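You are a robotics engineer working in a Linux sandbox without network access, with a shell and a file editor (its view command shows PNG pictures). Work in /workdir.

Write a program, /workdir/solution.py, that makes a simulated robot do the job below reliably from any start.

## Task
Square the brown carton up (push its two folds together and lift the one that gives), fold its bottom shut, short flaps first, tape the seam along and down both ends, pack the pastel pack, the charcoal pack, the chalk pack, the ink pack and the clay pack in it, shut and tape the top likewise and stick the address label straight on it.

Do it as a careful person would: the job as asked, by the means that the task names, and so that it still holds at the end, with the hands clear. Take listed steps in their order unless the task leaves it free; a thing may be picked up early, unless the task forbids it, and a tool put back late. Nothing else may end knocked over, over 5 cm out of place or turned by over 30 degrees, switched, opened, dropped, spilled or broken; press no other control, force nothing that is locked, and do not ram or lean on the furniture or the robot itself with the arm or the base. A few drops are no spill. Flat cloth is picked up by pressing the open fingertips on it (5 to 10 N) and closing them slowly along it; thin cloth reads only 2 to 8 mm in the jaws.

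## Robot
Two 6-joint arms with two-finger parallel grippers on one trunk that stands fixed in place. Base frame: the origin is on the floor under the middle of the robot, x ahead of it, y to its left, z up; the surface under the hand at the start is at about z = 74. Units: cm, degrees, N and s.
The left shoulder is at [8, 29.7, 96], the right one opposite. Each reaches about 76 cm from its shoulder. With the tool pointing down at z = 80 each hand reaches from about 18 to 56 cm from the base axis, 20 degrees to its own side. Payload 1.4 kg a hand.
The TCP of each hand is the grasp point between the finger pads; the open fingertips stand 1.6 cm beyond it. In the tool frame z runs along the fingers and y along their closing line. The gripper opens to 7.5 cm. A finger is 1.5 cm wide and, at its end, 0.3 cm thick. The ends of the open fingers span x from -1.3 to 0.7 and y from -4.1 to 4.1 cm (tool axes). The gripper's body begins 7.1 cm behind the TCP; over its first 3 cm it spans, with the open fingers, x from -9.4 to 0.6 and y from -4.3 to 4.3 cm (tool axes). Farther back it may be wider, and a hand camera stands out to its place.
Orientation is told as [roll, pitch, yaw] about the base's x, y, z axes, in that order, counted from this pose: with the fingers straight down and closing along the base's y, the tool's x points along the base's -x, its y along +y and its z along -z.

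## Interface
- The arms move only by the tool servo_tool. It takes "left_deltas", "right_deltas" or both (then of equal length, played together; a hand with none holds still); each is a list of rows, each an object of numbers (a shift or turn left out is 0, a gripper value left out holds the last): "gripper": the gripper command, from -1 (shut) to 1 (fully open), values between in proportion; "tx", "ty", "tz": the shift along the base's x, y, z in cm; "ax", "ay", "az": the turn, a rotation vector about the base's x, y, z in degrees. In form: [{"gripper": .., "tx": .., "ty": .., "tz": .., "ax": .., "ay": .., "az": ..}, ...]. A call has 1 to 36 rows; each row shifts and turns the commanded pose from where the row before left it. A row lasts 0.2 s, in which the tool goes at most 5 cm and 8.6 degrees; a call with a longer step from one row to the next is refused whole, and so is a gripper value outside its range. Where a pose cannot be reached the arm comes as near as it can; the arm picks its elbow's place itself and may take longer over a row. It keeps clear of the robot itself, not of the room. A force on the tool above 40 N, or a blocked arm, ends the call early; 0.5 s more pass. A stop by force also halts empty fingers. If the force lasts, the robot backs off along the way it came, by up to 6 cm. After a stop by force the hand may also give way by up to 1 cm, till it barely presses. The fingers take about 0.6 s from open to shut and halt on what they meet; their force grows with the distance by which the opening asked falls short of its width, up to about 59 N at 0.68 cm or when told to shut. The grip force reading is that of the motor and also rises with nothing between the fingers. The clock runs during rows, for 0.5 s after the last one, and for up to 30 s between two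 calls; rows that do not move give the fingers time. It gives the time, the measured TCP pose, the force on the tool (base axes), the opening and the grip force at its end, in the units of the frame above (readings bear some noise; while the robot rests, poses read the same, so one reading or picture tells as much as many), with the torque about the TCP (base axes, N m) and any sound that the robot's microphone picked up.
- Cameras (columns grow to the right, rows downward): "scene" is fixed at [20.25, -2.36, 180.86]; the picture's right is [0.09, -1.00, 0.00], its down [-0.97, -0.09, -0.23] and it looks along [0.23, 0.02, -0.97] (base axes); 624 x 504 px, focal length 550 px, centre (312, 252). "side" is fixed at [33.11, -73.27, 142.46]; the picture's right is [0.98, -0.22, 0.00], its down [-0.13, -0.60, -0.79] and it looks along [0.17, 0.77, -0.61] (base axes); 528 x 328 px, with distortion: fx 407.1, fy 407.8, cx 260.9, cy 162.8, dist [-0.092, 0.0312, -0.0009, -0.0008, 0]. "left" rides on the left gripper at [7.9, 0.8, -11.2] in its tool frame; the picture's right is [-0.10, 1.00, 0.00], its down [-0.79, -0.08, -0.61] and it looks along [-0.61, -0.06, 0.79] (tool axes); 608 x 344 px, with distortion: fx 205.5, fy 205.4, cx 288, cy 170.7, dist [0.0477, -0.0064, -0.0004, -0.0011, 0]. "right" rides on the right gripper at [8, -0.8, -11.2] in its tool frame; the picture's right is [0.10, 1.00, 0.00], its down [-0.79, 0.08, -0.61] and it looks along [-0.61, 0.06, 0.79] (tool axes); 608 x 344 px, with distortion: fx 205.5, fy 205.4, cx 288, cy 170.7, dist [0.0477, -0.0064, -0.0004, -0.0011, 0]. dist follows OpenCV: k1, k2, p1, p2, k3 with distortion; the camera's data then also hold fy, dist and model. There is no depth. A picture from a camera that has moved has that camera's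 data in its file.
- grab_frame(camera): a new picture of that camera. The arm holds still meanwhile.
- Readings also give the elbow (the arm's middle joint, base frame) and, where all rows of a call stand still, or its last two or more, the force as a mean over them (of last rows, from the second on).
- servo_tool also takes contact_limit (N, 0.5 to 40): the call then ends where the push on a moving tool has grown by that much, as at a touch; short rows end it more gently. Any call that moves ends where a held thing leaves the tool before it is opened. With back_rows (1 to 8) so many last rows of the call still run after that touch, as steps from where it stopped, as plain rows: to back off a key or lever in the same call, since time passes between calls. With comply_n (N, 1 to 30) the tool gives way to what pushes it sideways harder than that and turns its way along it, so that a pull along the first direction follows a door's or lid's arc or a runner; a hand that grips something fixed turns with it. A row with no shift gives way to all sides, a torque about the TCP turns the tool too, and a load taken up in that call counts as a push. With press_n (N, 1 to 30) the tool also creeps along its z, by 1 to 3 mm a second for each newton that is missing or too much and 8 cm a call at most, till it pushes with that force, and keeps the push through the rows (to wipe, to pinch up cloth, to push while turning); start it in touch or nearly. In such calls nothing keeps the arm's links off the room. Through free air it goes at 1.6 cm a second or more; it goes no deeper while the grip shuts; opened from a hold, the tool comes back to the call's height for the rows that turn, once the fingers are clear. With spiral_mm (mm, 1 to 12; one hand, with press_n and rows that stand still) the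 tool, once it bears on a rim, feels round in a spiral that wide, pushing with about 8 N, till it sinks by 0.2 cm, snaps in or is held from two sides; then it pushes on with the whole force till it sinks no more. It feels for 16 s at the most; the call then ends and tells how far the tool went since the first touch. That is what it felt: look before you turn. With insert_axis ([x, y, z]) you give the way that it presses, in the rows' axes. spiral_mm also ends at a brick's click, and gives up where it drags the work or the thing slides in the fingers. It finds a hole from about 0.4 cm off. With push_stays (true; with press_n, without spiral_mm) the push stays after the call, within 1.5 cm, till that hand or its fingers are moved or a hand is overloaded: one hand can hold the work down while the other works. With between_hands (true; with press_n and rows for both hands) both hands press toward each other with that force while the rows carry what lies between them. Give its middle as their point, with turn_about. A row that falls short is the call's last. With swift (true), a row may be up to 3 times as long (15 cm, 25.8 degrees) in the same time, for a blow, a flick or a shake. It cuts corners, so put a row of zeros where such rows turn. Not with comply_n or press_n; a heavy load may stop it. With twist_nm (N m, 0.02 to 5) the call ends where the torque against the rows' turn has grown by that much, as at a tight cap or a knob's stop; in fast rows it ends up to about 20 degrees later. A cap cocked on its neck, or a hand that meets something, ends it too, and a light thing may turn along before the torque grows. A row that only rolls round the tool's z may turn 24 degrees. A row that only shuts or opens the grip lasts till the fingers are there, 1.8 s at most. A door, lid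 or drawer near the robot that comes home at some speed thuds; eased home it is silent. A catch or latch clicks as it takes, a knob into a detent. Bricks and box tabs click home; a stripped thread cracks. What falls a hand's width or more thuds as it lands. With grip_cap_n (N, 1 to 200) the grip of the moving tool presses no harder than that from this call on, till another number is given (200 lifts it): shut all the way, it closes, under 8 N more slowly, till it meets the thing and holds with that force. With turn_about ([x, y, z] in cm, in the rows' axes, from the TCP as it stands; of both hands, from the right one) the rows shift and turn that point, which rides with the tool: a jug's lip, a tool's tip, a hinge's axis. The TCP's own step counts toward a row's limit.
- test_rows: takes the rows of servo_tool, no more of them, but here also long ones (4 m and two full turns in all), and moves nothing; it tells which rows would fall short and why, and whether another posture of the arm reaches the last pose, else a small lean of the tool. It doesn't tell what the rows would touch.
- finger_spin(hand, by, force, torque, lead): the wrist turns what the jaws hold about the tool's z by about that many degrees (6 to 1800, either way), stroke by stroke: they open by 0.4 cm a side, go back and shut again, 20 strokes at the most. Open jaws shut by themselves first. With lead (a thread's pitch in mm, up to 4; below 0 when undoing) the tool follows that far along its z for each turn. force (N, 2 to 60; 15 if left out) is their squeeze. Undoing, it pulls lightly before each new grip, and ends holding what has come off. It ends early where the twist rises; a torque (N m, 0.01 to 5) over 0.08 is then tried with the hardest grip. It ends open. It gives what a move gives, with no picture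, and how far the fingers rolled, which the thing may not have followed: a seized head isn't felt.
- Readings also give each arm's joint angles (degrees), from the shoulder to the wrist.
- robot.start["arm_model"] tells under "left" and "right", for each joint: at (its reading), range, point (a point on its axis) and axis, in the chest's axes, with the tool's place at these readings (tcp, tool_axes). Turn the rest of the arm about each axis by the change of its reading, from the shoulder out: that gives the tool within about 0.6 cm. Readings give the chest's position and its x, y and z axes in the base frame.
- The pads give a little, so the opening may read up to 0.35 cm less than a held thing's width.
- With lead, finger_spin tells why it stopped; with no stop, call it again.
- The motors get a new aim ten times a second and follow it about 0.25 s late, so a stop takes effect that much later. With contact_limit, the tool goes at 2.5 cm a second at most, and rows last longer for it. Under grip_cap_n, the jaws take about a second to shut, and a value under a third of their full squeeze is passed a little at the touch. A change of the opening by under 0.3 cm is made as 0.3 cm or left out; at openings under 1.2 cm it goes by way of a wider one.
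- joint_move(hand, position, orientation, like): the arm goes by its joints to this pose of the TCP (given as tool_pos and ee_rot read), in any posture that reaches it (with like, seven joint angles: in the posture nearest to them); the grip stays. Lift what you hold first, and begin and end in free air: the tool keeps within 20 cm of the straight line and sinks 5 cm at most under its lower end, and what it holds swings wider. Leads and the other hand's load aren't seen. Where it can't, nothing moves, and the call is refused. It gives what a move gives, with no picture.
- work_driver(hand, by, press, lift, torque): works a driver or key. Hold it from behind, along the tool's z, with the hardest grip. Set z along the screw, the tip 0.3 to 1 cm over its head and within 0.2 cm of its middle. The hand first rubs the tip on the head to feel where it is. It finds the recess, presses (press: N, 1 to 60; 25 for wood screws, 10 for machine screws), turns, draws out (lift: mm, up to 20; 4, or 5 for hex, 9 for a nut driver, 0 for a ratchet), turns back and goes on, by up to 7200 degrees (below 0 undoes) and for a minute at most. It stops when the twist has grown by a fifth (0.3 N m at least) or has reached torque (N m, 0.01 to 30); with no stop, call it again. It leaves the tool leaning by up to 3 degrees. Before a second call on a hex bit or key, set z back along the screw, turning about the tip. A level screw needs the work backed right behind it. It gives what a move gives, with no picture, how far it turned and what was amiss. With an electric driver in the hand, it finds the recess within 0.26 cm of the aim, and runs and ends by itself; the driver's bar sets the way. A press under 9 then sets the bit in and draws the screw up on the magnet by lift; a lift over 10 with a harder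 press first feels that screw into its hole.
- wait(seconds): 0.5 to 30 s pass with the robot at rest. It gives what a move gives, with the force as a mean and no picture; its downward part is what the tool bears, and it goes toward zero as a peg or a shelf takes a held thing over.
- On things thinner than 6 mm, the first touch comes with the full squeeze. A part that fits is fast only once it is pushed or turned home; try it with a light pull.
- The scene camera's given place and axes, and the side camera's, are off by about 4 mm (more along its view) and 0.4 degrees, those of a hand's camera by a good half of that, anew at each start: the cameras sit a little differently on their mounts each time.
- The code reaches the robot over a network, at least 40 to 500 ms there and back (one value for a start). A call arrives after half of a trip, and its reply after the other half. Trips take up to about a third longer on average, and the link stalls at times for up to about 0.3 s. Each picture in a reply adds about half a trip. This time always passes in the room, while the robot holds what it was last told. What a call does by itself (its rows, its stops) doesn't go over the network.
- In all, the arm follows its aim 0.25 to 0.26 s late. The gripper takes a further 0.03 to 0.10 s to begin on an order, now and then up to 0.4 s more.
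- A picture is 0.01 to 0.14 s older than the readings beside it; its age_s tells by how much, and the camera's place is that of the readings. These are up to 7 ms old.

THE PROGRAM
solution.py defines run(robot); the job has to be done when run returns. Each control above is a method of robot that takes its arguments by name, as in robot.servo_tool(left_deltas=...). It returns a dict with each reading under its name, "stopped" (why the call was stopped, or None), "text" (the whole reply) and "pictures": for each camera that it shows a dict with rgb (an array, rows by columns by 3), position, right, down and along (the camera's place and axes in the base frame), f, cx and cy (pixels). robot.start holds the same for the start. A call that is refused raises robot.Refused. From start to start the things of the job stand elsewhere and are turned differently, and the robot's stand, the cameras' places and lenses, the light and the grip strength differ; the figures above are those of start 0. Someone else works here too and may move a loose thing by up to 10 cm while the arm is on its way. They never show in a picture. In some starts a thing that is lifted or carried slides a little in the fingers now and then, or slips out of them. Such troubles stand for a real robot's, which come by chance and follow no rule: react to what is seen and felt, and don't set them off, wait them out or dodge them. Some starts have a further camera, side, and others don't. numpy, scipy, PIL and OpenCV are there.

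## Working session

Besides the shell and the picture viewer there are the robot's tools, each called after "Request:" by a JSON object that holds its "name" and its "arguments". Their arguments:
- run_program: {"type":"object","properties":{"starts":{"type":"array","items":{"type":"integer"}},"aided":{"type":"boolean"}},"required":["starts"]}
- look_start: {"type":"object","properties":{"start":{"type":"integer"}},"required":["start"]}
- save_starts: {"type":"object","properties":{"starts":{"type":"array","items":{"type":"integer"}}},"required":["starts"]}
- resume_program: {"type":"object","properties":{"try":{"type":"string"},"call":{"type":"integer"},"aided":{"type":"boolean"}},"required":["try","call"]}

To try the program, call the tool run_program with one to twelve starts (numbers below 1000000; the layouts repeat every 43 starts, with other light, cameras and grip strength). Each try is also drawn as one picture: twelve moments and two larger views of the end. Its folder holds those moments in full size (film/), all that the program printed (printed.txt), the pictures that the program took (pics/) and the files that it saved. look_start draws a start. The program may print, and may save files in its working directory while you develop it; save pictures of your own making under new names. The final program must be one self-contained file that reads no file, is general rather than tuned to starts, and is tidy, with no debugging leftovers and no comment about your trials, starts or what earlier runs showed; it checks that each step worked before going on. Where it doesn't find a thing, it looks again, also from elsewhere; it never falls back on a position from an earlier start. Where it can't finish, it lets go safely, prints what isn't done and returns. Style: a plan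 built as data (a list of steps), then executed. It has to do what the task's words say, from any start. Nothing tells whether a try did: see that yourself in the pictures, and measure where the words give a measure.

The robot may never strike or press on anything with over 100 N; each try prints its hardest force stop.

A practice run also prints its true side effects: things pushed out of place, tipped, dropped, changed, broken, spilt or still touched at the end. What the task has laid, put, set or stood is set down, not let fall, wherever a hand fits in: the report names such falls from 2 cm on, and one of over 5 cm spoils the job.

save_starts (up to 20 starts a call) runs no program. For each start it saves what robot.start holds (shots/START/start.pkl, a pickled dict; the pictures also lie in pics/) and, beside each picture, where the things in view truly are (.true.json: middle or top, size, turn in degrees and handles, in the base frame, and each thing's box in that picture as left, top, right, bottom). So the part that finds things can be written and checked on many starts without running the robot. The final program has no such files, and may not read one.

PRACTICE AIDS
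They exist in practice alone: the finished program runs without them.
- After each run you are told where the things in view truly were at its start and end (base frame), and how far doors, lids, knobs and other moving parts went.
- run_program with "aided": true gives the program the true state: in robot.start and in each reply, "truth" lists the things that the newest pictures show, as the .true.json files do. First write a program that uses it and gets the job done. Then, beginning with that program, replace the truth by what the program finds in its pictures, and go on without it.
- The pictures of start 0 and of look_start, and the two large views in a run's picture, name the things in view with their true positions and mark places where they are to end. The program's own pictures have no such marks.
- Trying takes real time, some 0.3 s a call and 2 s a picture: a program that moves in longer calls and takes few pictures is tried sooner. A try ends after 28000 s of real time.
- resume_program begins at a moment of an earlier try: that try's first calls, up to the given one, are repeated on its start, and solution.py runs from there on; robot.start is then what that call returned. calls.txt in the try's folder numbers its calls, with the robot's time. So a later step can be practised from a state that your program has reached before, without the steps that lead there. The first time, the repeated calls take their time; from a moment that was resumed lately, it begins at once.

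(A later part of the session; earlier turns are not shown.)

```bash
cd /workdir; ls; cat solution.py; cat dev/rig.py; ls runs runs/011_start39 runs/011_start39/*/
```

```text
dev
mont.py
pics
runs
shots
solution.py
st.py
start0
v
import sys; sys.path.insert(0,'/workdir/dev')
from rig import *
def run(robot):
    g=resume(robot,'009_start39/ck_touch.pkl'); g.verbose=False
    c=V(33.1,3.2,74); psi=-80; Rc=rot(Z,psi+90); u=Rc@-Y
    def w(t=''): 
        print(t,[(t['centre'],t['now']) for k,t in g.truth.items() if k.endswith('left wall') or k.endswith('right wall')],'L',g.r['left_tool_pos'],g.r['left_force'],'R',g.r['right_tool_pos'],g.r['right_force'],(g.r['stopped'] or '')[:50])
    RL=Rc@rot(X,-30)@R0; RR=Rc@rot(X,15)@R0
    pl=g.pose('left')[0]; pr=g.pose('right')[0]-Z*0.4
    def both(p,F,**k):
        d=pr-p; d/=np.linalg.norm(d)
        g.go2(g.push('left',p,RL,d*F),g.push('right',pr,RR,-d*F-Z*1),v=1,w=3,hold=1,**k)
    try:
        both(pl,8); w('level')
        for F in (8,10,12,14,16,18,20,22,24):
            both(pl+Z*4,F); w(F)
            if g.truth['brown carton left wall']['now']>4: break
        g.save('gave')
        piv=pl+u*22
        for a,F in ((15,15),(25,10),(35,7),(45,6),(60,5),(75,4),(90,4)):
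            t=np.radians(a)
            both(piv-u*22*np.cos(t)+Z*22*np.sin(t),F); w(f'a{a}')
            if a in(25,60,90): g.pic('side')
    finally: g.done()
import pickle, time, os, sys
from kin import *
import cv2
np.set_printoptions(precision=2,suppress=True,linewidth=220)
V=lambda *a: np.array(a,float)
X,Y,Z=np.eye(3)
def frame(z,y=None,x=None):
    z=V(*z); z/=np.linalg.norm(z)
    if y is not None:
        y=V(*y); y=y-z*(y@z); y/=np.linalg.norm(y); x=np.cross(y,z)
    else:
        x=V(*x); x=x-z*(x@z); x/=np.linalg.norm(x); y=np.cross(z,x)
    return np.array([x,y,z]).T
class Rig:
    def __init__(s,robot):
        st=robot.start
        s.robot=robot; s.n=0; s.log=[]; s.truth={}; s.k=0
        s.arm={h:Arm(st['arm_model'][h],V(*st['chest position'])) for h in('left','right')}
        s.r=st; s.cmd={h:s.pose(h) for h in s.arm}; s.verbose=True
        s.note(st)
    def __getstate__(s): return {k:v for k,v in s.__dict__.items() if k!='robot'}
    def save(s,name):
        pickle.dump(s,open(f'ck_{name}.pkl','wb')); print('CHECKPOINT',name,'call',s.n,'t',s.r['clock'])
    def note(s,r):
        for t in r.get('truth') or []: s.truth[t['name']]=t
    def call(s,name,**kw):
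        s.n+=1
        r=getattr(s.robot,name)(**kw)
        if 'clock' in r and 'left_tool_pos' in r: s.r=r
        s.note(r)
        return r
    def pose(s,h): return V(*s.r[h+'_tool_pos']),R_of(s.r[h+'_ee_rot'])
    def q(s,h): return V(*s.r[h+'_joint angles'])[IDX]
    def rec(s,tag):
        s.log.append(dict(tag=tag,n=s.n,cmd=dict(s.cmd),r={k:v for k,v in s.r.items() if k not in('pictures','arm_model')}))
    def show(s,h,tag=''):
        r=s.r; p,R=s.pose(h); qc,e=s.arm[h].ik(*s.cmd[h],s.q(h))
        extra=[l for l in r['text'].split('\n') if not l.startswith(('left_','right_','chest','clock','right joints','left joints','truth','stop'))]
        print(f"[{s.n}] {tag} {h[0]} t{r['clock']} p{np.round(p,1)} e{np.round(p-s.cmd[h][0],1)} dq{np.round(s.q(h)-qc,1)} F{r[h+'_force']} w{r[h+'_width']}",(r['stopped'] or '')[:70],extra or '','IKERR %.1f'%e if e>0.1 else '')
    def interp(s,a,b,n,about=None):
        rv=rotvec(b[1]@a[1].T); out=[]
        o=np.zeros(3) if about is None else V(*about)
        pa,pb=a[0]+a[1]@o,b[0]+b[1]@o
        for i in range(1,n+1):
            R=Rot.from_rotvec(rv*i/n,degrees=True).as_matrix()@a[1]
            out.append((pa+(pb-pa)*i/n-R@o,R))
        return out
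    def steps(s,h,a,b,v,w):
        qa,_=s.arm[h].ik(*a,s.q(h)); qb,_=s.arm[h].ik(*b,qa)
        return int(max(1,np.ceil(np.linalg.norm(b[0]-a[0])/v),np.ceil(np.linalg.norm(rotvec(b[1]@a[1].T))/w),np.ceil(np.abs(qb-qa).max()/8)))
    def play(s,paths,grip={},hold=0,tag='',**kw):
        n=max(len(p) for p in paths.values())+hold
        paths={h:list(p)+[p[-1]]*(n-len(p)) for h,p in paths.items()}
        for h,P in paths.items():
            q=s.q(h)
            for j,b in enumerate(P):
                q,e=s.arm[h].ik(*b,q)
                if e>0.1 or q[2]<12: raise RuntimeError(f'unreachable {h} row {j} {b[0]} {rpy_of(b[1])} q{q} e{e}')
        for i in range(0,n,36):
            a={}
            for h,P in paths.items():
                rows=[]; c=s.cmd[h]
                for b in P[i:i+36]:
                    d=b[0]-c[0]; rv=rotvec(b[1]@c[1].T); c=b
                    rows.append({k:round(float(x),4) for k,x in zip(('tx','ty','tz','ax','ay','az'),np.r_[d,rv])})
                if h in grip and i==0: rows[0]['gripper']=float(grip[h])
                a[h+'_deltas']=rows; s.cmd[h]=c
            r=s.call('servo_tool',**a,**kw)
            s.rec(tag)
            if s.verbose:
                for h in paths: s.show(h,tag)
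            if r['stopped'] or 'out of reach' in r['text']:
                for h in paths: s.cmd[h]=s.pose(h)
                return False
        return True
    def go(s,h,p=None,R=None,g=None,v=3,w=7,hold=0,about=None,**kw):
        b=(s.cmd[h][0] if p is None else V(*p), s.cmd[h][1] if R is None else (R_of(R) if np.ndim(R)==1 else R))
        return s.play({h:s.interp(s.cmd[h],b,s.steps(h,s.cmd[h],b,v,w),about)},{h:g} if g is not None else {},hold,**kw)
    def go2(s,L,Rr,gl=None,gr=None,v=3,w=7,hold=0,**kw):
        T={}
        for h,t in(('left',L),('right',Rr)):
            if t is None: t=s.cmd[h]
            T[h]=(V(*t[0]),s.cmd[h][1] if t[1] is None else R_of(t[1]) if np.ndim(t[1])==1 else t[1])
        n=max(s.steps(h,s.cmd[h],T[h],v,w) for h in T)
        g={h:x for h,x in(('left',gl),('right',gr)) if x is not None}
        return s.play({h:s.interp(s.cmd[h],T[h],n) for h in T},g,hold,**kw)
    def by(s,h,d,**kw): return s.go(h,s.cmd[h][0]+V(*d),**kw)
    def settle(s,h,p,R=None,n=2):
        for i in range(n):
            e=V(*p)-s.pose(h)[0]
            if np.linalg.norm(e)<0.2: break
            s.by(h,e,hold=1,tag='settle')
    def touch(s,h,d,lim=5):
        ok=s.go(h,s.cmd[h][0]+V(*d),v=0.4,contact_limit=lim,tag='touch')
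        return not ok
    def push(s,h,p,R,F,at=None,M=(0,0,0)):
        a=s.arm[h]; q,e=a.ik(V(*p),R,s.q(h))
        J=a.jac(q,V(*p)+R[:,2]*1.4 if at is None else at); J[:3]/=100
        return a.fk(q+np.degrees(J.T@np.r_[F,M]/V(80,80,80,10,10,10)))
    def wait(s,t):
        s.call('wait',seconds=t); s.rec('wait')
    def pic(s,cam,name=None):
        r=s.call('grab_frame',camera=cam); P=r['pictures'][cam]
        s.k+=1; name=f'p{s.k:02d}_{name or ""}_{cam}'
        cv2.imwrite(name+'.png',P['rgb'][:,:,::-1])
        pickle.dump(dict(P=P,r={k:v for k,v in s.r.items() if k not in('pictures','arm_model')},truth=r.get('truth'),cmd=dict(s.cmd)),open(name+'.pkl','wb'))
        return P
    def carton(s,cam=None):
        if cam: s.call('grab_frame',camera=cam)
        T=s.truth; c=T.get('brown carton',{})
        print('   CARTON',c.get('centre'),c.get('yaw'),c.get('tilt'),{k.replace('brown carton ','').replace(' flap','').replace('bottom','b').replace('top','t'):t['now'] for k,t in sorted(T.items()) if 'now' in t})
    def done(s): pickle.dump((s.arm,s.log),open('log.pkl','wb'))
def resume(robot,path):
    s=pickle.load(open('/workdir/runs/'+path,'rb')); s.robot=robot; return s

def start_no(): return int(os.getcwd().split('start')[-1].split('_')[0])
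runs:
003_start4
004_start4
005_start4
006_start4
006_start47
007_start47
008_start39
009_start39
010_start39
011_start39

runs/011_start39:
calls.txt
ck_gave.pkl
film
film.png
log.pkl
p03__side.pkl
p03__side.png
p04__side.pkl
p04__side.png
p05__side.pkl
p05__side.png
pics
printed.txt
solution.py

runs/011_start39/film/:
00_12s.png
01_12s.png
02_18s.png
03_18s.png
04_23s.png
05_23s.png
06_28s.png
07_28s.png
08_33s.png
09_33s.png
10_38s.png
11_38s.png

runs/011_start39/pics/:
012_right.json
012_right.png
028_side.json
028_side.png
033_side.json
033_side.png
036_side.json
036_side.png
```

```bash
cd /workdir; cat dev/kin.py dev/cam.py; cat mont.py; cat runs/011_start39/printed.txt
```

```text
import numpy as np
from scipy.spatial.transform import Rotation as Rot
R0 = np.diag([-1.,1.,-1.])
def R_of(rpy): return Rot.from_euler('xyz', rpy, degrees=True).as_matrix() @ R0
def rpy_of(R): return Rot.from_matrix(R @ R0).as_euler('xyz', degrees=True)
def rot(axis, deg):
    a=np.asarray(axis,float); a=a/np.linalg.norm(a); t=np.radians(deg)
    K=np.array([[0,-a[2],a[1]],[a[2],0,-a[0]],[-a[1],a[0],0]])
    return np.eye(3)+np.sin(t)*K+(1-np.cos(t))*K@K
def rotvec(R): return Rot.from_matrix(R).as_rotvec(degrees=True)
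IDX=[0,1,3,4,5,6]
class Arm:
    def __init__(s, m, chest=(0,0,96)):
        s.q0=np.array(m['at'])[IDX]; s.lim=np.array(m['range'])[IDX]
        s.pt=np.array(m['point'])[IDX]+chest; ax=np.array(m['axis'])[IDX]; s.ax=ax/np.linalg.norm(ax,axis=1)[:,None]
        s.p0=np.array(m['tcp'])+chest
        U,_,V=np.linalg.svd(np.array(m['tool_axes']).T); s.R0=U@V
        s.K=np.array([[[0,-a[2],a[1]],[a[2],0,-a[0]],[-a[1],a[0],0]] for a in s.ax]); s.K2=s.K@s.K
    def fk(s,q,full=False):
        R=np.eye(3); t=np.zeros(3); P=[];A=[]
        th=np.radians(np.asarray(q)-s.q0)
        for i in range(6):
            P.append(R@s.pt[i]+t); A.append(R@s.ax[i])
            Ri=np.eye(3)+np.sin(th[i])*s.K[i]+(1-np.cos(th[i]))*s.K2[i]
            t=t+R@(s.pt[i]-Ri@s.pt[i]); R=R@Ri
        p=R@s.p0+t; Rt=R@s.R0
        return (p,Rt,np.array(P),np.array(A)) if full else (p,Rt)
    def jac(s,q,point=None):
        p,R,P,A=s.fk(q,True)
        if point is not None: p=point
        return np.vstack([np.cross(A,p-P).T,A.T])
    def ik(s,p,R,q=None,it=40):
        q=np.array(s.q0 if q is None else q,float)
        for _ in range(it):
            pc,Rc,P,A=s.fk(q,True)
            e=np.r_[p-pc,np.radians(rotvec(R@Rc.T))*20]
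            if np.abs(e).max()<0.005: break
            J=np.vstack([np.cross(A,pc-P).T,A.T*20])
            d=np.degrees(np.linalg.solve(J.T@J+0.5*np.eye(6),J.T@e))
            d*=min(1,25/np.abs(d).max())
            q=np.clip(q+d,s.lim[:,0],s.lim[:,1])
        return q,np.linalg.norm(e)
import numpy as np, cv2
class Cam:
    def __init__(s,P):
        s.o=np.array(P['position'],float); U,_,Vt=np.linalg.svd(np.array([P['right'],P['down'],P['along']],float)); s.R=U@Vt
        s.K=np.array([[P['f'],0,P['cx']],[0,P.get('fy',P['f']),P['cy']],[0,0,1.]]); s.d=np.array(P.get('dist',[0]*5),float); s.rgb=P.get('rgb')
    def proj(s,pts):
        c=(np.asarray(pts,float)-s.o)@s.R.T; z=np.maximum(c[...,2],1e-3); x=c[...,0]/z; y=c[...,1]/z
        k1,k2,p1,p2,k3=s.d; r2=np.minimum(x*x+y*y,6); f=1+r2*(k1+r2*(k2+r2*k3))
        u=x*f+2*p1*x*y+p2*(r2+2*x*x); v=y*f+p1*(r2+2*y*y)+2*p2*x*y
        return np.stack([s.K[0,0]*u+s.K[0,2],s.K[1,1]*v+s.K[1,2]],-1)
    def ray(s,uv):
        n=cv2.undistortPointsIter(np.asarray(uv,float).reshape(-1,1,2),s.K,s.d,None,None,(3,30,1e-6)).reshape(-1,2)
        d=np.c_[n,np.ones(len(n))]@s.R; return d/np.linalg.norm(d,axis=1)[:,None]
    def onz(s,uv,z):
        d=s.ray(uv); return s.o+d*((z-s.o[2])/d[:,2])[:,None]
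    def top(s,z=74,x0=10,x1=95,y0=-50,y1=50,k=4):
        xs=x1-np.arange(int((x1-x0)*k))/k; ys=y1-np.arange(int((y1-y0)*k))/k
        Xg,Yg=np.meshgrid(xs,ys,indexing='ij'); uv=s.proj(np.stack([Xg,Yg,np.full_like(Xg,z)],-1)).astype(np.float32)
        return cv2.remap(s.rgb,uv[...,0],uv[...,1],cv2.INTER_LINEAR)
import sys,cv2,numpy as np,glob,os
# usage: mont.py out cols scale files...
out,cols,sc=sys.argv[1],int(sys.argv[2]),float(sys.argv[3])
ims=[]
for f in sys.argv[4:]:
    crop=None
    if '@' in f: f,c=f.split('@'); crop=list(map(int,c.split(',')))
    f=sorted(glob.glob(f))[0]; a=cv2.imread(f)
    if crop: a=a[crop[1]:crop[3],crop[0]:crop[2]]
    a=cv2.resize(a,None,fx=sc,fy=sc,interpolation=cv2.INTER_CUBIC if sc>1 else cv2.INTER_AREA)
    cv2.putText(a,os.path.basename(f)[:-4],(3,14),0,0.45,(0,255,255),1)
    ims.append(a)
H=max(a.shape[0] for a in ims);W=max(a.shape[1] for a in ims)
rows=(len(ims)+cols-1)//cols
M=np.zeros((rows*H,cols*W,3),np.uint8)
for i,a in enumerate(ims): M[i//cols*H:i//cols*H+a.shape[0],i%cols*W:i%cols*W+a.shape[1]]=a
cv2.imwrite(out,M)
level [([32.2, 8.2, 74.9], 2.0), ([35.8, -13.6, 74.4], 2.0)] L [31.13, 15.98, 75.86] [-1.1, 8.0, 0.7] R [37.79, -21.17, 76.55] [1.3, -6.0, 1.6] 
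8 [([31.7, 8.3, 77.4], 2.0), ([35.5, -13.3, 75.0], 2.0)] L [30.49, 16.17, 79.13] [-2.1, 6.5, -2.5] R [37.66, -20.88, 76.46] [-0.7, -5.1, -0.1] 
10 [([31.6, 8.3, 77.5], 2.0), ([35.5, -13.3, 75.0], 2.0)] L [30.43, 16.11, 79.23] [-3.1, 8.5, -1.9] R [37.64, -20.83, 76.48] [-0.1, -8.7, 0.3] 
12 [([31.6, 8.3, 77.5], 2.0), ([35.5, -13.3, 75.0], 2.0)] L [30.45, 16.06, 79.26] [-2.7, 11.7, -2.0] R [37.62, -20.8, 76.47] [1.5, -9.4, -0.2] 
14 [([31.6, 8.3, 77.5], 2.0), ([35.5, -13.3, 75.0], 2.0)] L [30.48, 16.0, 79.28] [-2.3, 12.6, -1.1] R [37.6, -20.76, 76.48] [0.1, -11.9, -1.1] 
16 [([31.6, 8.3, 77.5], 2.0), ([35.5, -13.3, 75.0], 2.0)] L [30.5, 15.97, 79.3] [-2.8, 14.5, -1.4] R [37.56, -20.73, 76.49] [1.5, -13.6, -1.0] 
18 [([31.6, 8.3, 77.5], 2.0), ([35.5, -13.3, 75.0], 2.0)] L [30.51, 15.95, 79.32] [-3.6, 15.8, -0.3] R [37.51, -20.7, 76.5] [0.9, -15.4, -0.9] 
20 [([31.6, 8.3, 77.5], 2.0), ([35.5, -13.3, 75.0], 2.0)] L [30.52, 15.91, 79.34] [-4.1, 17.9, 0.5] R [37.47, -20.66, 76.55] [1.4, -17.7, -0.8] 
22 [([31.6, 8.3, 77.5], 2.0), ([35.5, -13.3, 75.0], 2.0)] L [30.54, 15.85, 79.36] [-4.5, 19.9, 0.1] R [37.39, -20.63, 76.53] [1.9, -18.4, -1.2] 
24 [([31.6, 8.3, 77.5], 2.0), ([35.4, -13.3, 75.0], 2.0)] L [30.55, 15.81, 79.39] [-5.1, 21.8, 0.6] R [37.38, -20.59, 76.54] [3.0, -22.0, -1.5] 
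CHECKPOINT gave call 18 t 24.8
a15 [([31.5, 8.1, 78.4], 2.0), ([35.4, -13.3, 75.2], 2.0)] L [30.35, 15.77, 80.49] [-3.7, 14.1, -2.1] R [37.51, -20.77, 76.51] [0.7, -13.2, -1.1] 
a25 [([31.7, 7.5, 80.9], 2.0), ([35.5, -13.6, 75.9], 2.0)] L [30.59, 15.08, 83.67] [-2.8, 11.8, 0.3] R [37.63, -21.09, 76.46] [0.7, -9.6, -2.3] 
a35 [([31.9, 6.3, 83.1], 2.0), ([35.7, -14.4, 76.3], 2.0)] L [30.85, 13.64, 86.69] [-2.4, 10.0, -0.8] R [37.77, -21.77, 76.33] [0.4, -8.9, -1.4] 
a45 [([32.1, 4.8, 85.0], 2.0), ([35.8, -15.3, 76.8], 2.0)] L [31.02, 11.84, 89.25] [-1.9, 10.5, -0.2] R [37.92, -22.57, 76.2] [0.8, -9.1, -3.3] 
a60 [([32.7, 2.2, 88.4], 2.0), ([36.3, -16.7, 77.5], 2.0)] L [31.57, 8.72, 93.56] [-4.6, 12.9, 4.2] R [38.32, -23.5, 76.02] [-0.1, -9.9, -2.0] 
a75 [([34.7, -6.8, 95.3], 71.0), ([36.3, -16.7, 77.5], 2.0)] L [33.39, 0.87, 97.05] [-3.5, 4.5, 2.2] R [38.1, -22.25, 76.22] [-0.6, -4.2, -1.4] 
a90 [([35.5, -11.3, 96.4], 82.6), ([36.3, -16.7, 77.5], 2.0)] L [34.22, -3.73, 98.36] [-3.6, 9.7, 5.8] R [38.03, -22.89, 76.37] [0.7, -11.3, 1.7] 
```

```bash
cd /workdir; python mont.py v/a.png 3 1.0 runs/011_start39/p03__side.png runs/011_start39/p04__side.png runs/011_start39/p05__side.png
```

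```text
(no output)
```

View /workdir/v/a.png

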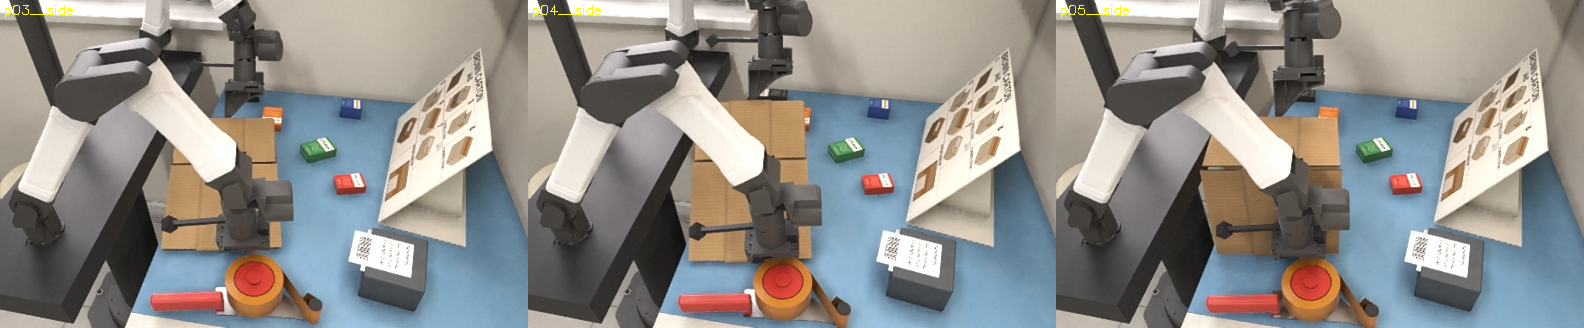

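View /workdir/runs/011_start39/film.png

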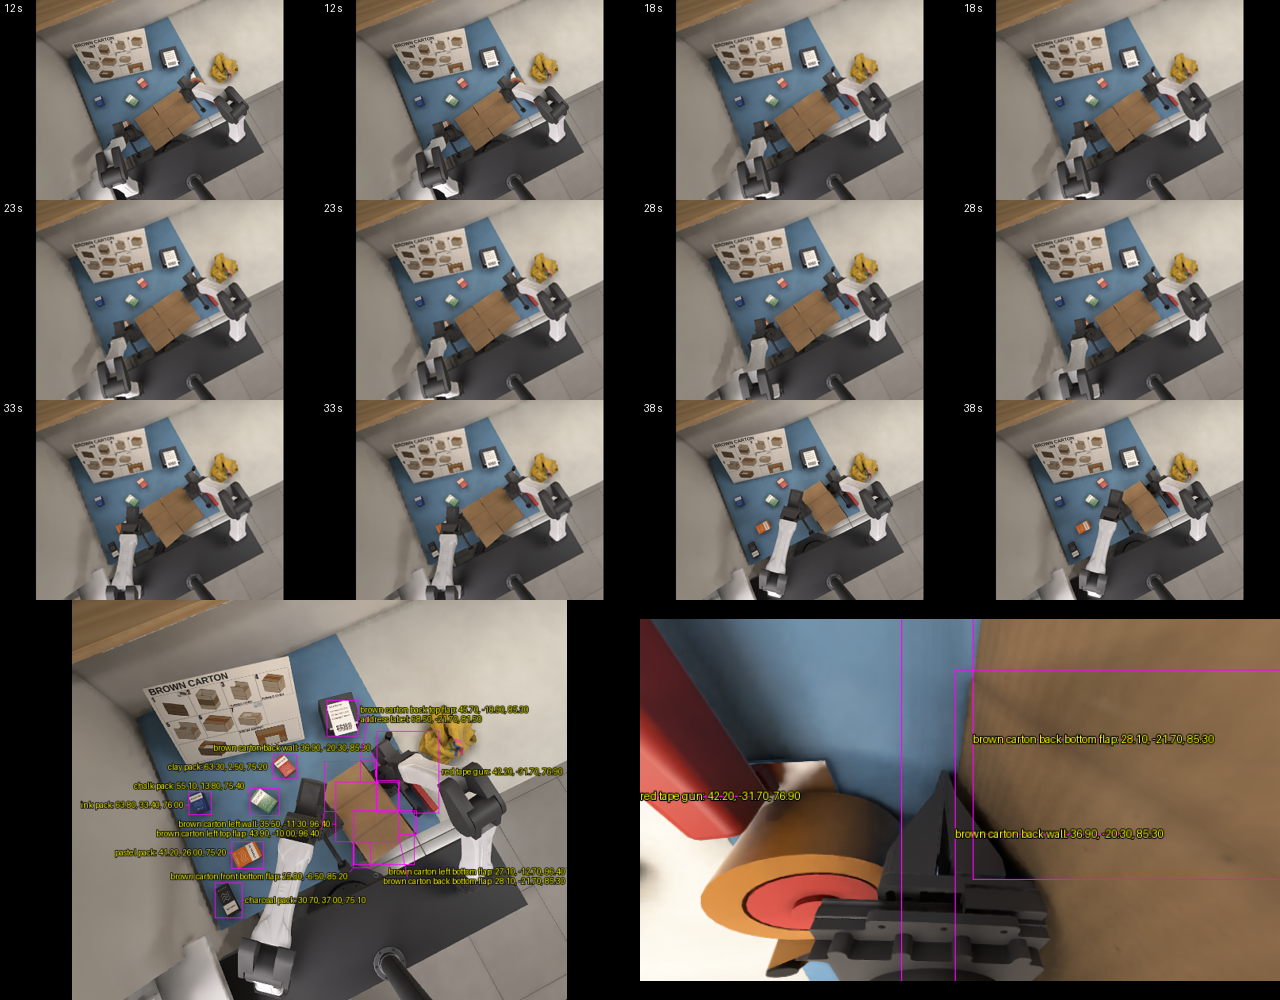

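```bash
cd /workdir; ls -la v | head -60; ls runs/003_start4 runs/004_start4 runs/005_start4; cat shots/39/pics/000_scene.true.json | head -c 5000
```

```text
total 18940
drwxr-xr-x 2 agent agent    4096 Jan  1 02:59 .
drwxr-xr-x 8 agent agent    4096 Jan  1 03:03 ..
-rw-r--r-- 1 agent agent  759169 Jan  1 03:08 a.png
-rw-r--r-- 1 agent agent 3299514 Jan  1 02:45 b.png
-rw-r--r-- 1 agent agent 2994711 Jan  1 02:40 m0.png
-rw-r--r-- 1 agent agent 2943132 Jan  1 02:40 m12.png
-rw-r--r-- 1 agent agent  947069 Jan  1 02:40 m18.png
-rw-r--r-- 1 agent agent 2852073 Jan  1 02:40 m6.png
-rw-r--r-- 1 agent agent 2843163 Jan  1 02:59 t0.png
-rw-r--r-- 1 agent agent 2726149 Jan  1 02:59 t20.png
runs/003_start4:
calls.txt
film
film.png
pics
printed.txt
solution.py

runs/004_start4:
calls.txt
film
film.png
pics
printed.txt
solution.py

runs/005_start4:
calls.txt
film
film.png
log.pkl
p01__left.pkl
p01__left.png
p02__side.pkl
p02__side.png
p03__left.pkl
p03__left.png
p04__left.pkl
p04__left.png
p05__right.pkl
p05__right.png
p06__left.pkl
p06__left.png
p07__left.pkl
p07__left.png
p08__left.pkl
p08__left.png
pics
printed.txt
solution.py
{"time_s": 0.0, "things": [{"name": "brown carton", "centre": [33.1, 3.2, 74.2], "size": [22.0, 10.1, 0.4], "yaw": -80.0, "tilt": 0, "foot_top_z": [74.0, 74.3]}, {"name": "pastel pack", "centre": [41.2, 26.0, 75.2], "size": [5.6, 8.5, 2.4], "yaw": -178.0, "tilt": 0, "foot_top_z": [74.0, 76.4], "box": [223, 304, 241, 332]}, {"name": "brown carton inside", "top": [28.7, 2.5, 81.8], "size": [20.8, 13.8], "yaw": -80.0}, {"name": "charcoal pack", "centre": [30.7, 37.0, 75.1], "size": [4.0, 10.0, 2.2], "yaw": 94.0, "tilt": 0, "foot_top_z": [74.0, 76.2], "box": [205, 377, 213, 396]}, {"name": "chalk pack", "centre": [55.1, 13.8, 75.4], "size": [5.2, 8.2, 2.8],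 "yaw": -60.0, "tilt": 0, "foot_top_z": [74.0, 76.8], "box": [224, 237, 261, 271]}, {"name": "ink pack", "centre": [63.8, 33.4, 76.0], "size": [4.2, 6.2, 4.0], "yaw": -92.0, "tilt": 0, "foot_top_z": [74.0, 78.0], "box": [147, 241, 175, 270]}, {"name": "clay pack", "centre": [63.3, 2.5, 75.2], "size": [4.5, 7.0, 2.4], "yaw": -75.0, "tilt": 0, "foot_top_z": [74.0, 76.4], "box": [253, 195, 283, 225]}, {"name": "address label", "centre": [68.5, -21.7, 81.5], "size": [7.6, 11.4, 0.0], "yaw": -100.0, "tilt": 0, "foot_top_z": [81.4, 81.6], "box": [321, 126, 360, 171]}, {"name": "brown carton front bottom flap", "centre": [24.3, 1.8, 74.2], "handles": [[20.8, 4.8, 74.2]], "moves": "turns", "axis": [-0.17, 0.99, 0.0], "pivot": [28.1, 2.4, 74.2], "now": 0.0, "shut_open": [90.0, 0.0], "box": [307, 319, 355, 377]}, {"name": "brown carton left bottom flap", "centre": [24.1, 5.3, 74.8], "handles": [[21.6, 2.4, 74.9]], "moves": "turns", "axis": [0.17, -0.99, 0.03], "pivot": [27.9, 5.9, 74.8], "now": 0.0, "shut_open": [90.0, 0.0], "box": [290, 318, 352, 376]}, {"name": "brown carton back bottom flap", "centre": [26.8, -13.0, 75.1], "handles": [[24.5, -17.0, 75.1]], "moves": "turns", "axis": [0.17, -0.99, 0.0], "pivot": [30.6, -12.4, 75.1], "now": 0.0, "shut_open": [90.0, 0.0], "box": [344, 272, 418, 342]}, {"name": "brown carton left wall", "centre": [32.5, 6.7, 74.8], "moves": "turns", "axis": [-0.99, -0.17, 0.0], "pivot": [33.7, -0.7, 74.9], "now": 2.0, "shut_open": [90.0, 0.0], "box": [268, 299, 336, 352]}, {"name": "brown carton back wall", "centre": [35.6, -11.5, 75.1], "moves": "turns", "axis": [-0.99, -0.17, 0.0], "pivot": [37.4, -22.4, 74.9], "now": 178.0, "shut_open": [90.0, 0.0], "box": [330, 240, 404, 314]}, {"name": "brown carton right bottom flap", "centre": [27.8, -16.4, 74.4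], "handles": [[24.4, -14.6, 74.4]], "moves": "turns", "axis": [-0.17, 0.99, -0.03], "pivot": [31.5, -15.8, 74.4], "now": -0.0, "shut_open": [90.0, 0.0]}, {"name": "brown carton right wall", "centre": [36.2, -15.0, 74.4], "moves": "turns", "axis": [-0.99, -0.17, 0.0], "pivot": [34.9, -7.6, 74.3], "now": 2.0, "shut_open": [90.0, 0.0]}, {"name": "brown carton front top flap", "centre": [41.8, 4.7, 74.2], "handles": [[44.8, 5.2, 74.2]], "moves": "turns", "axis": [0.17, -0.99, 0.0], "pivot": [38.1, 4.1, 74.2], "now": 0.0, "shut_open": [90.0, 0.0], "box": [253, 264, 307, 297]}]}
```

```bash
cd /workdir; python mont.py v/a.png 2 1.4 runs/005_start4/p05__right.png runs/005_start4/p06__left.png runs/005_start4/p07__left.png runs/005_start4/p08__left.png; ls runs/003_start4/pics runs/004_start4/pics
```

```text
runs/003_start4/pics:
000_left.json
000_left.png
000_right.json
000_right.png
000_scene.json
000_scene.png
000_side.json
000_side.png
002_right.json
002_right.png
005_right.json
005_right.png
008_right.json
008_right.png
012_right.json
012_right.png
016_right.json
016_right.png
020_right.json
020_right.png
022_right.json
022_right.png
025_scene.json
025_scene.png

runs/004_start4/pics:
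000_left.json
000_left.png
000_right.json
000_right.png
000_scene.json
000_scene.png
000_side.json
000_side.png
```

View /workdir/v/a.png

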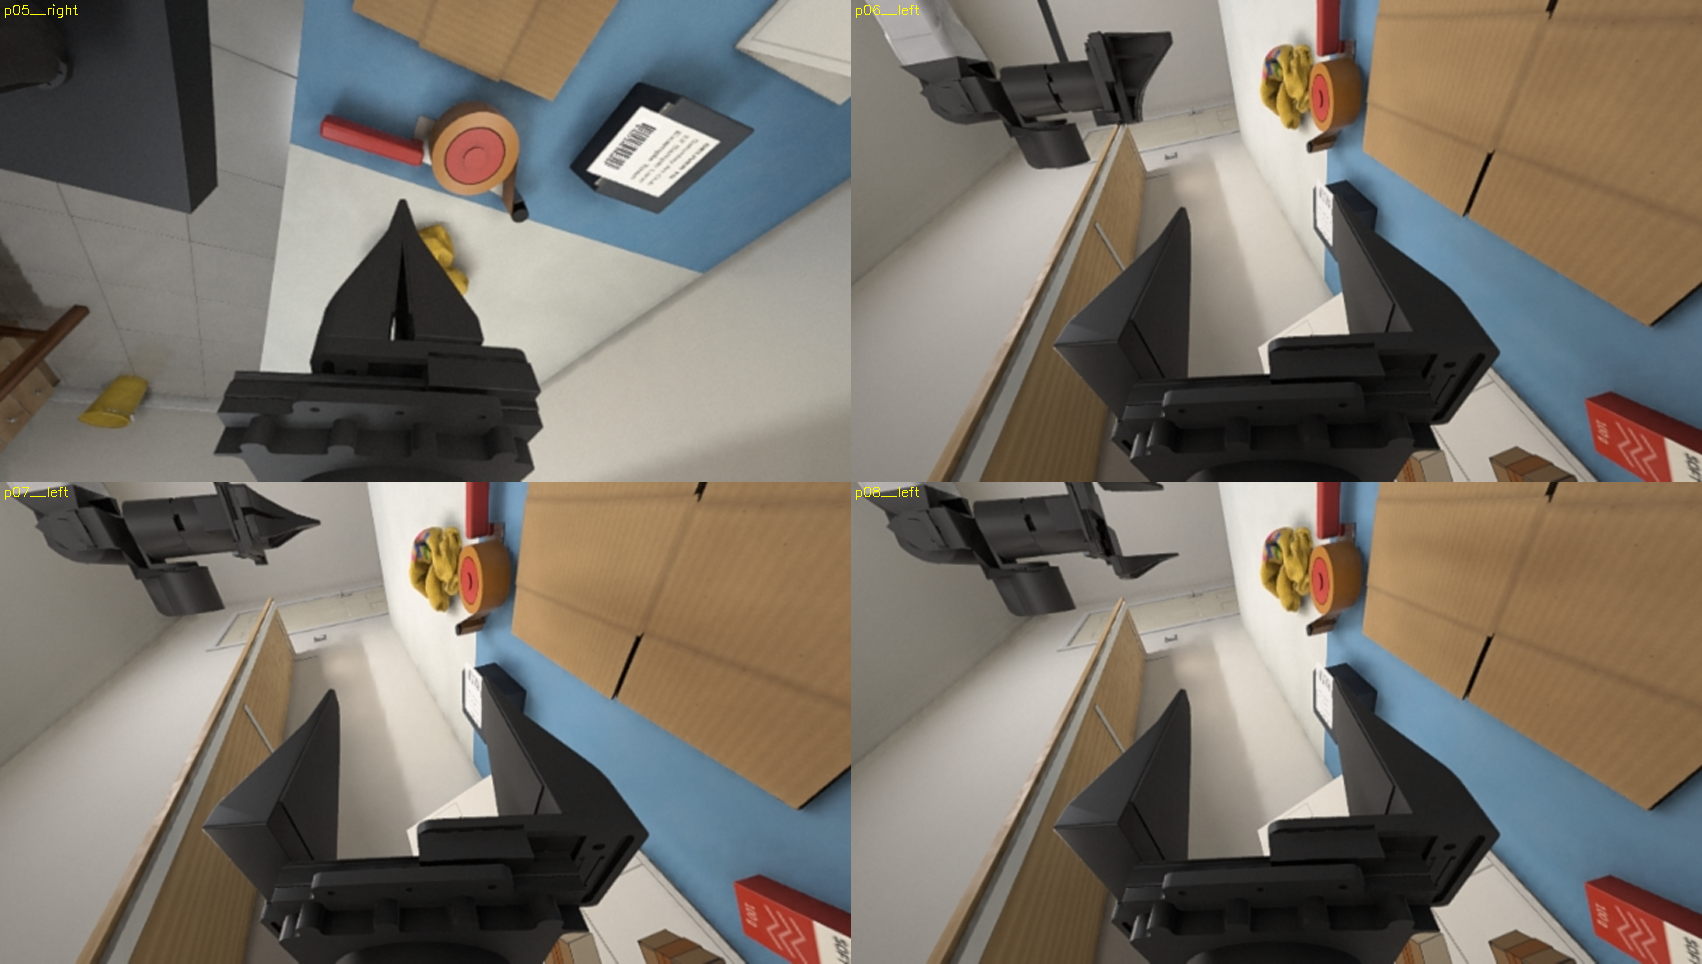

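```bash
cd /workdir; python mont.py v/a.png 3 1.0 runs/003_start4/pics/002_right.png runs/003_start4/pics/005_right.png runs/003_start4/pics/008_right.png runs/003_start4/pics/012_right.png runs/003_start4/pics/016_right.png runs/003_start4/pics/020_right.png runs/003_start4/pics/022_right.png
```

```text
(no output)
```

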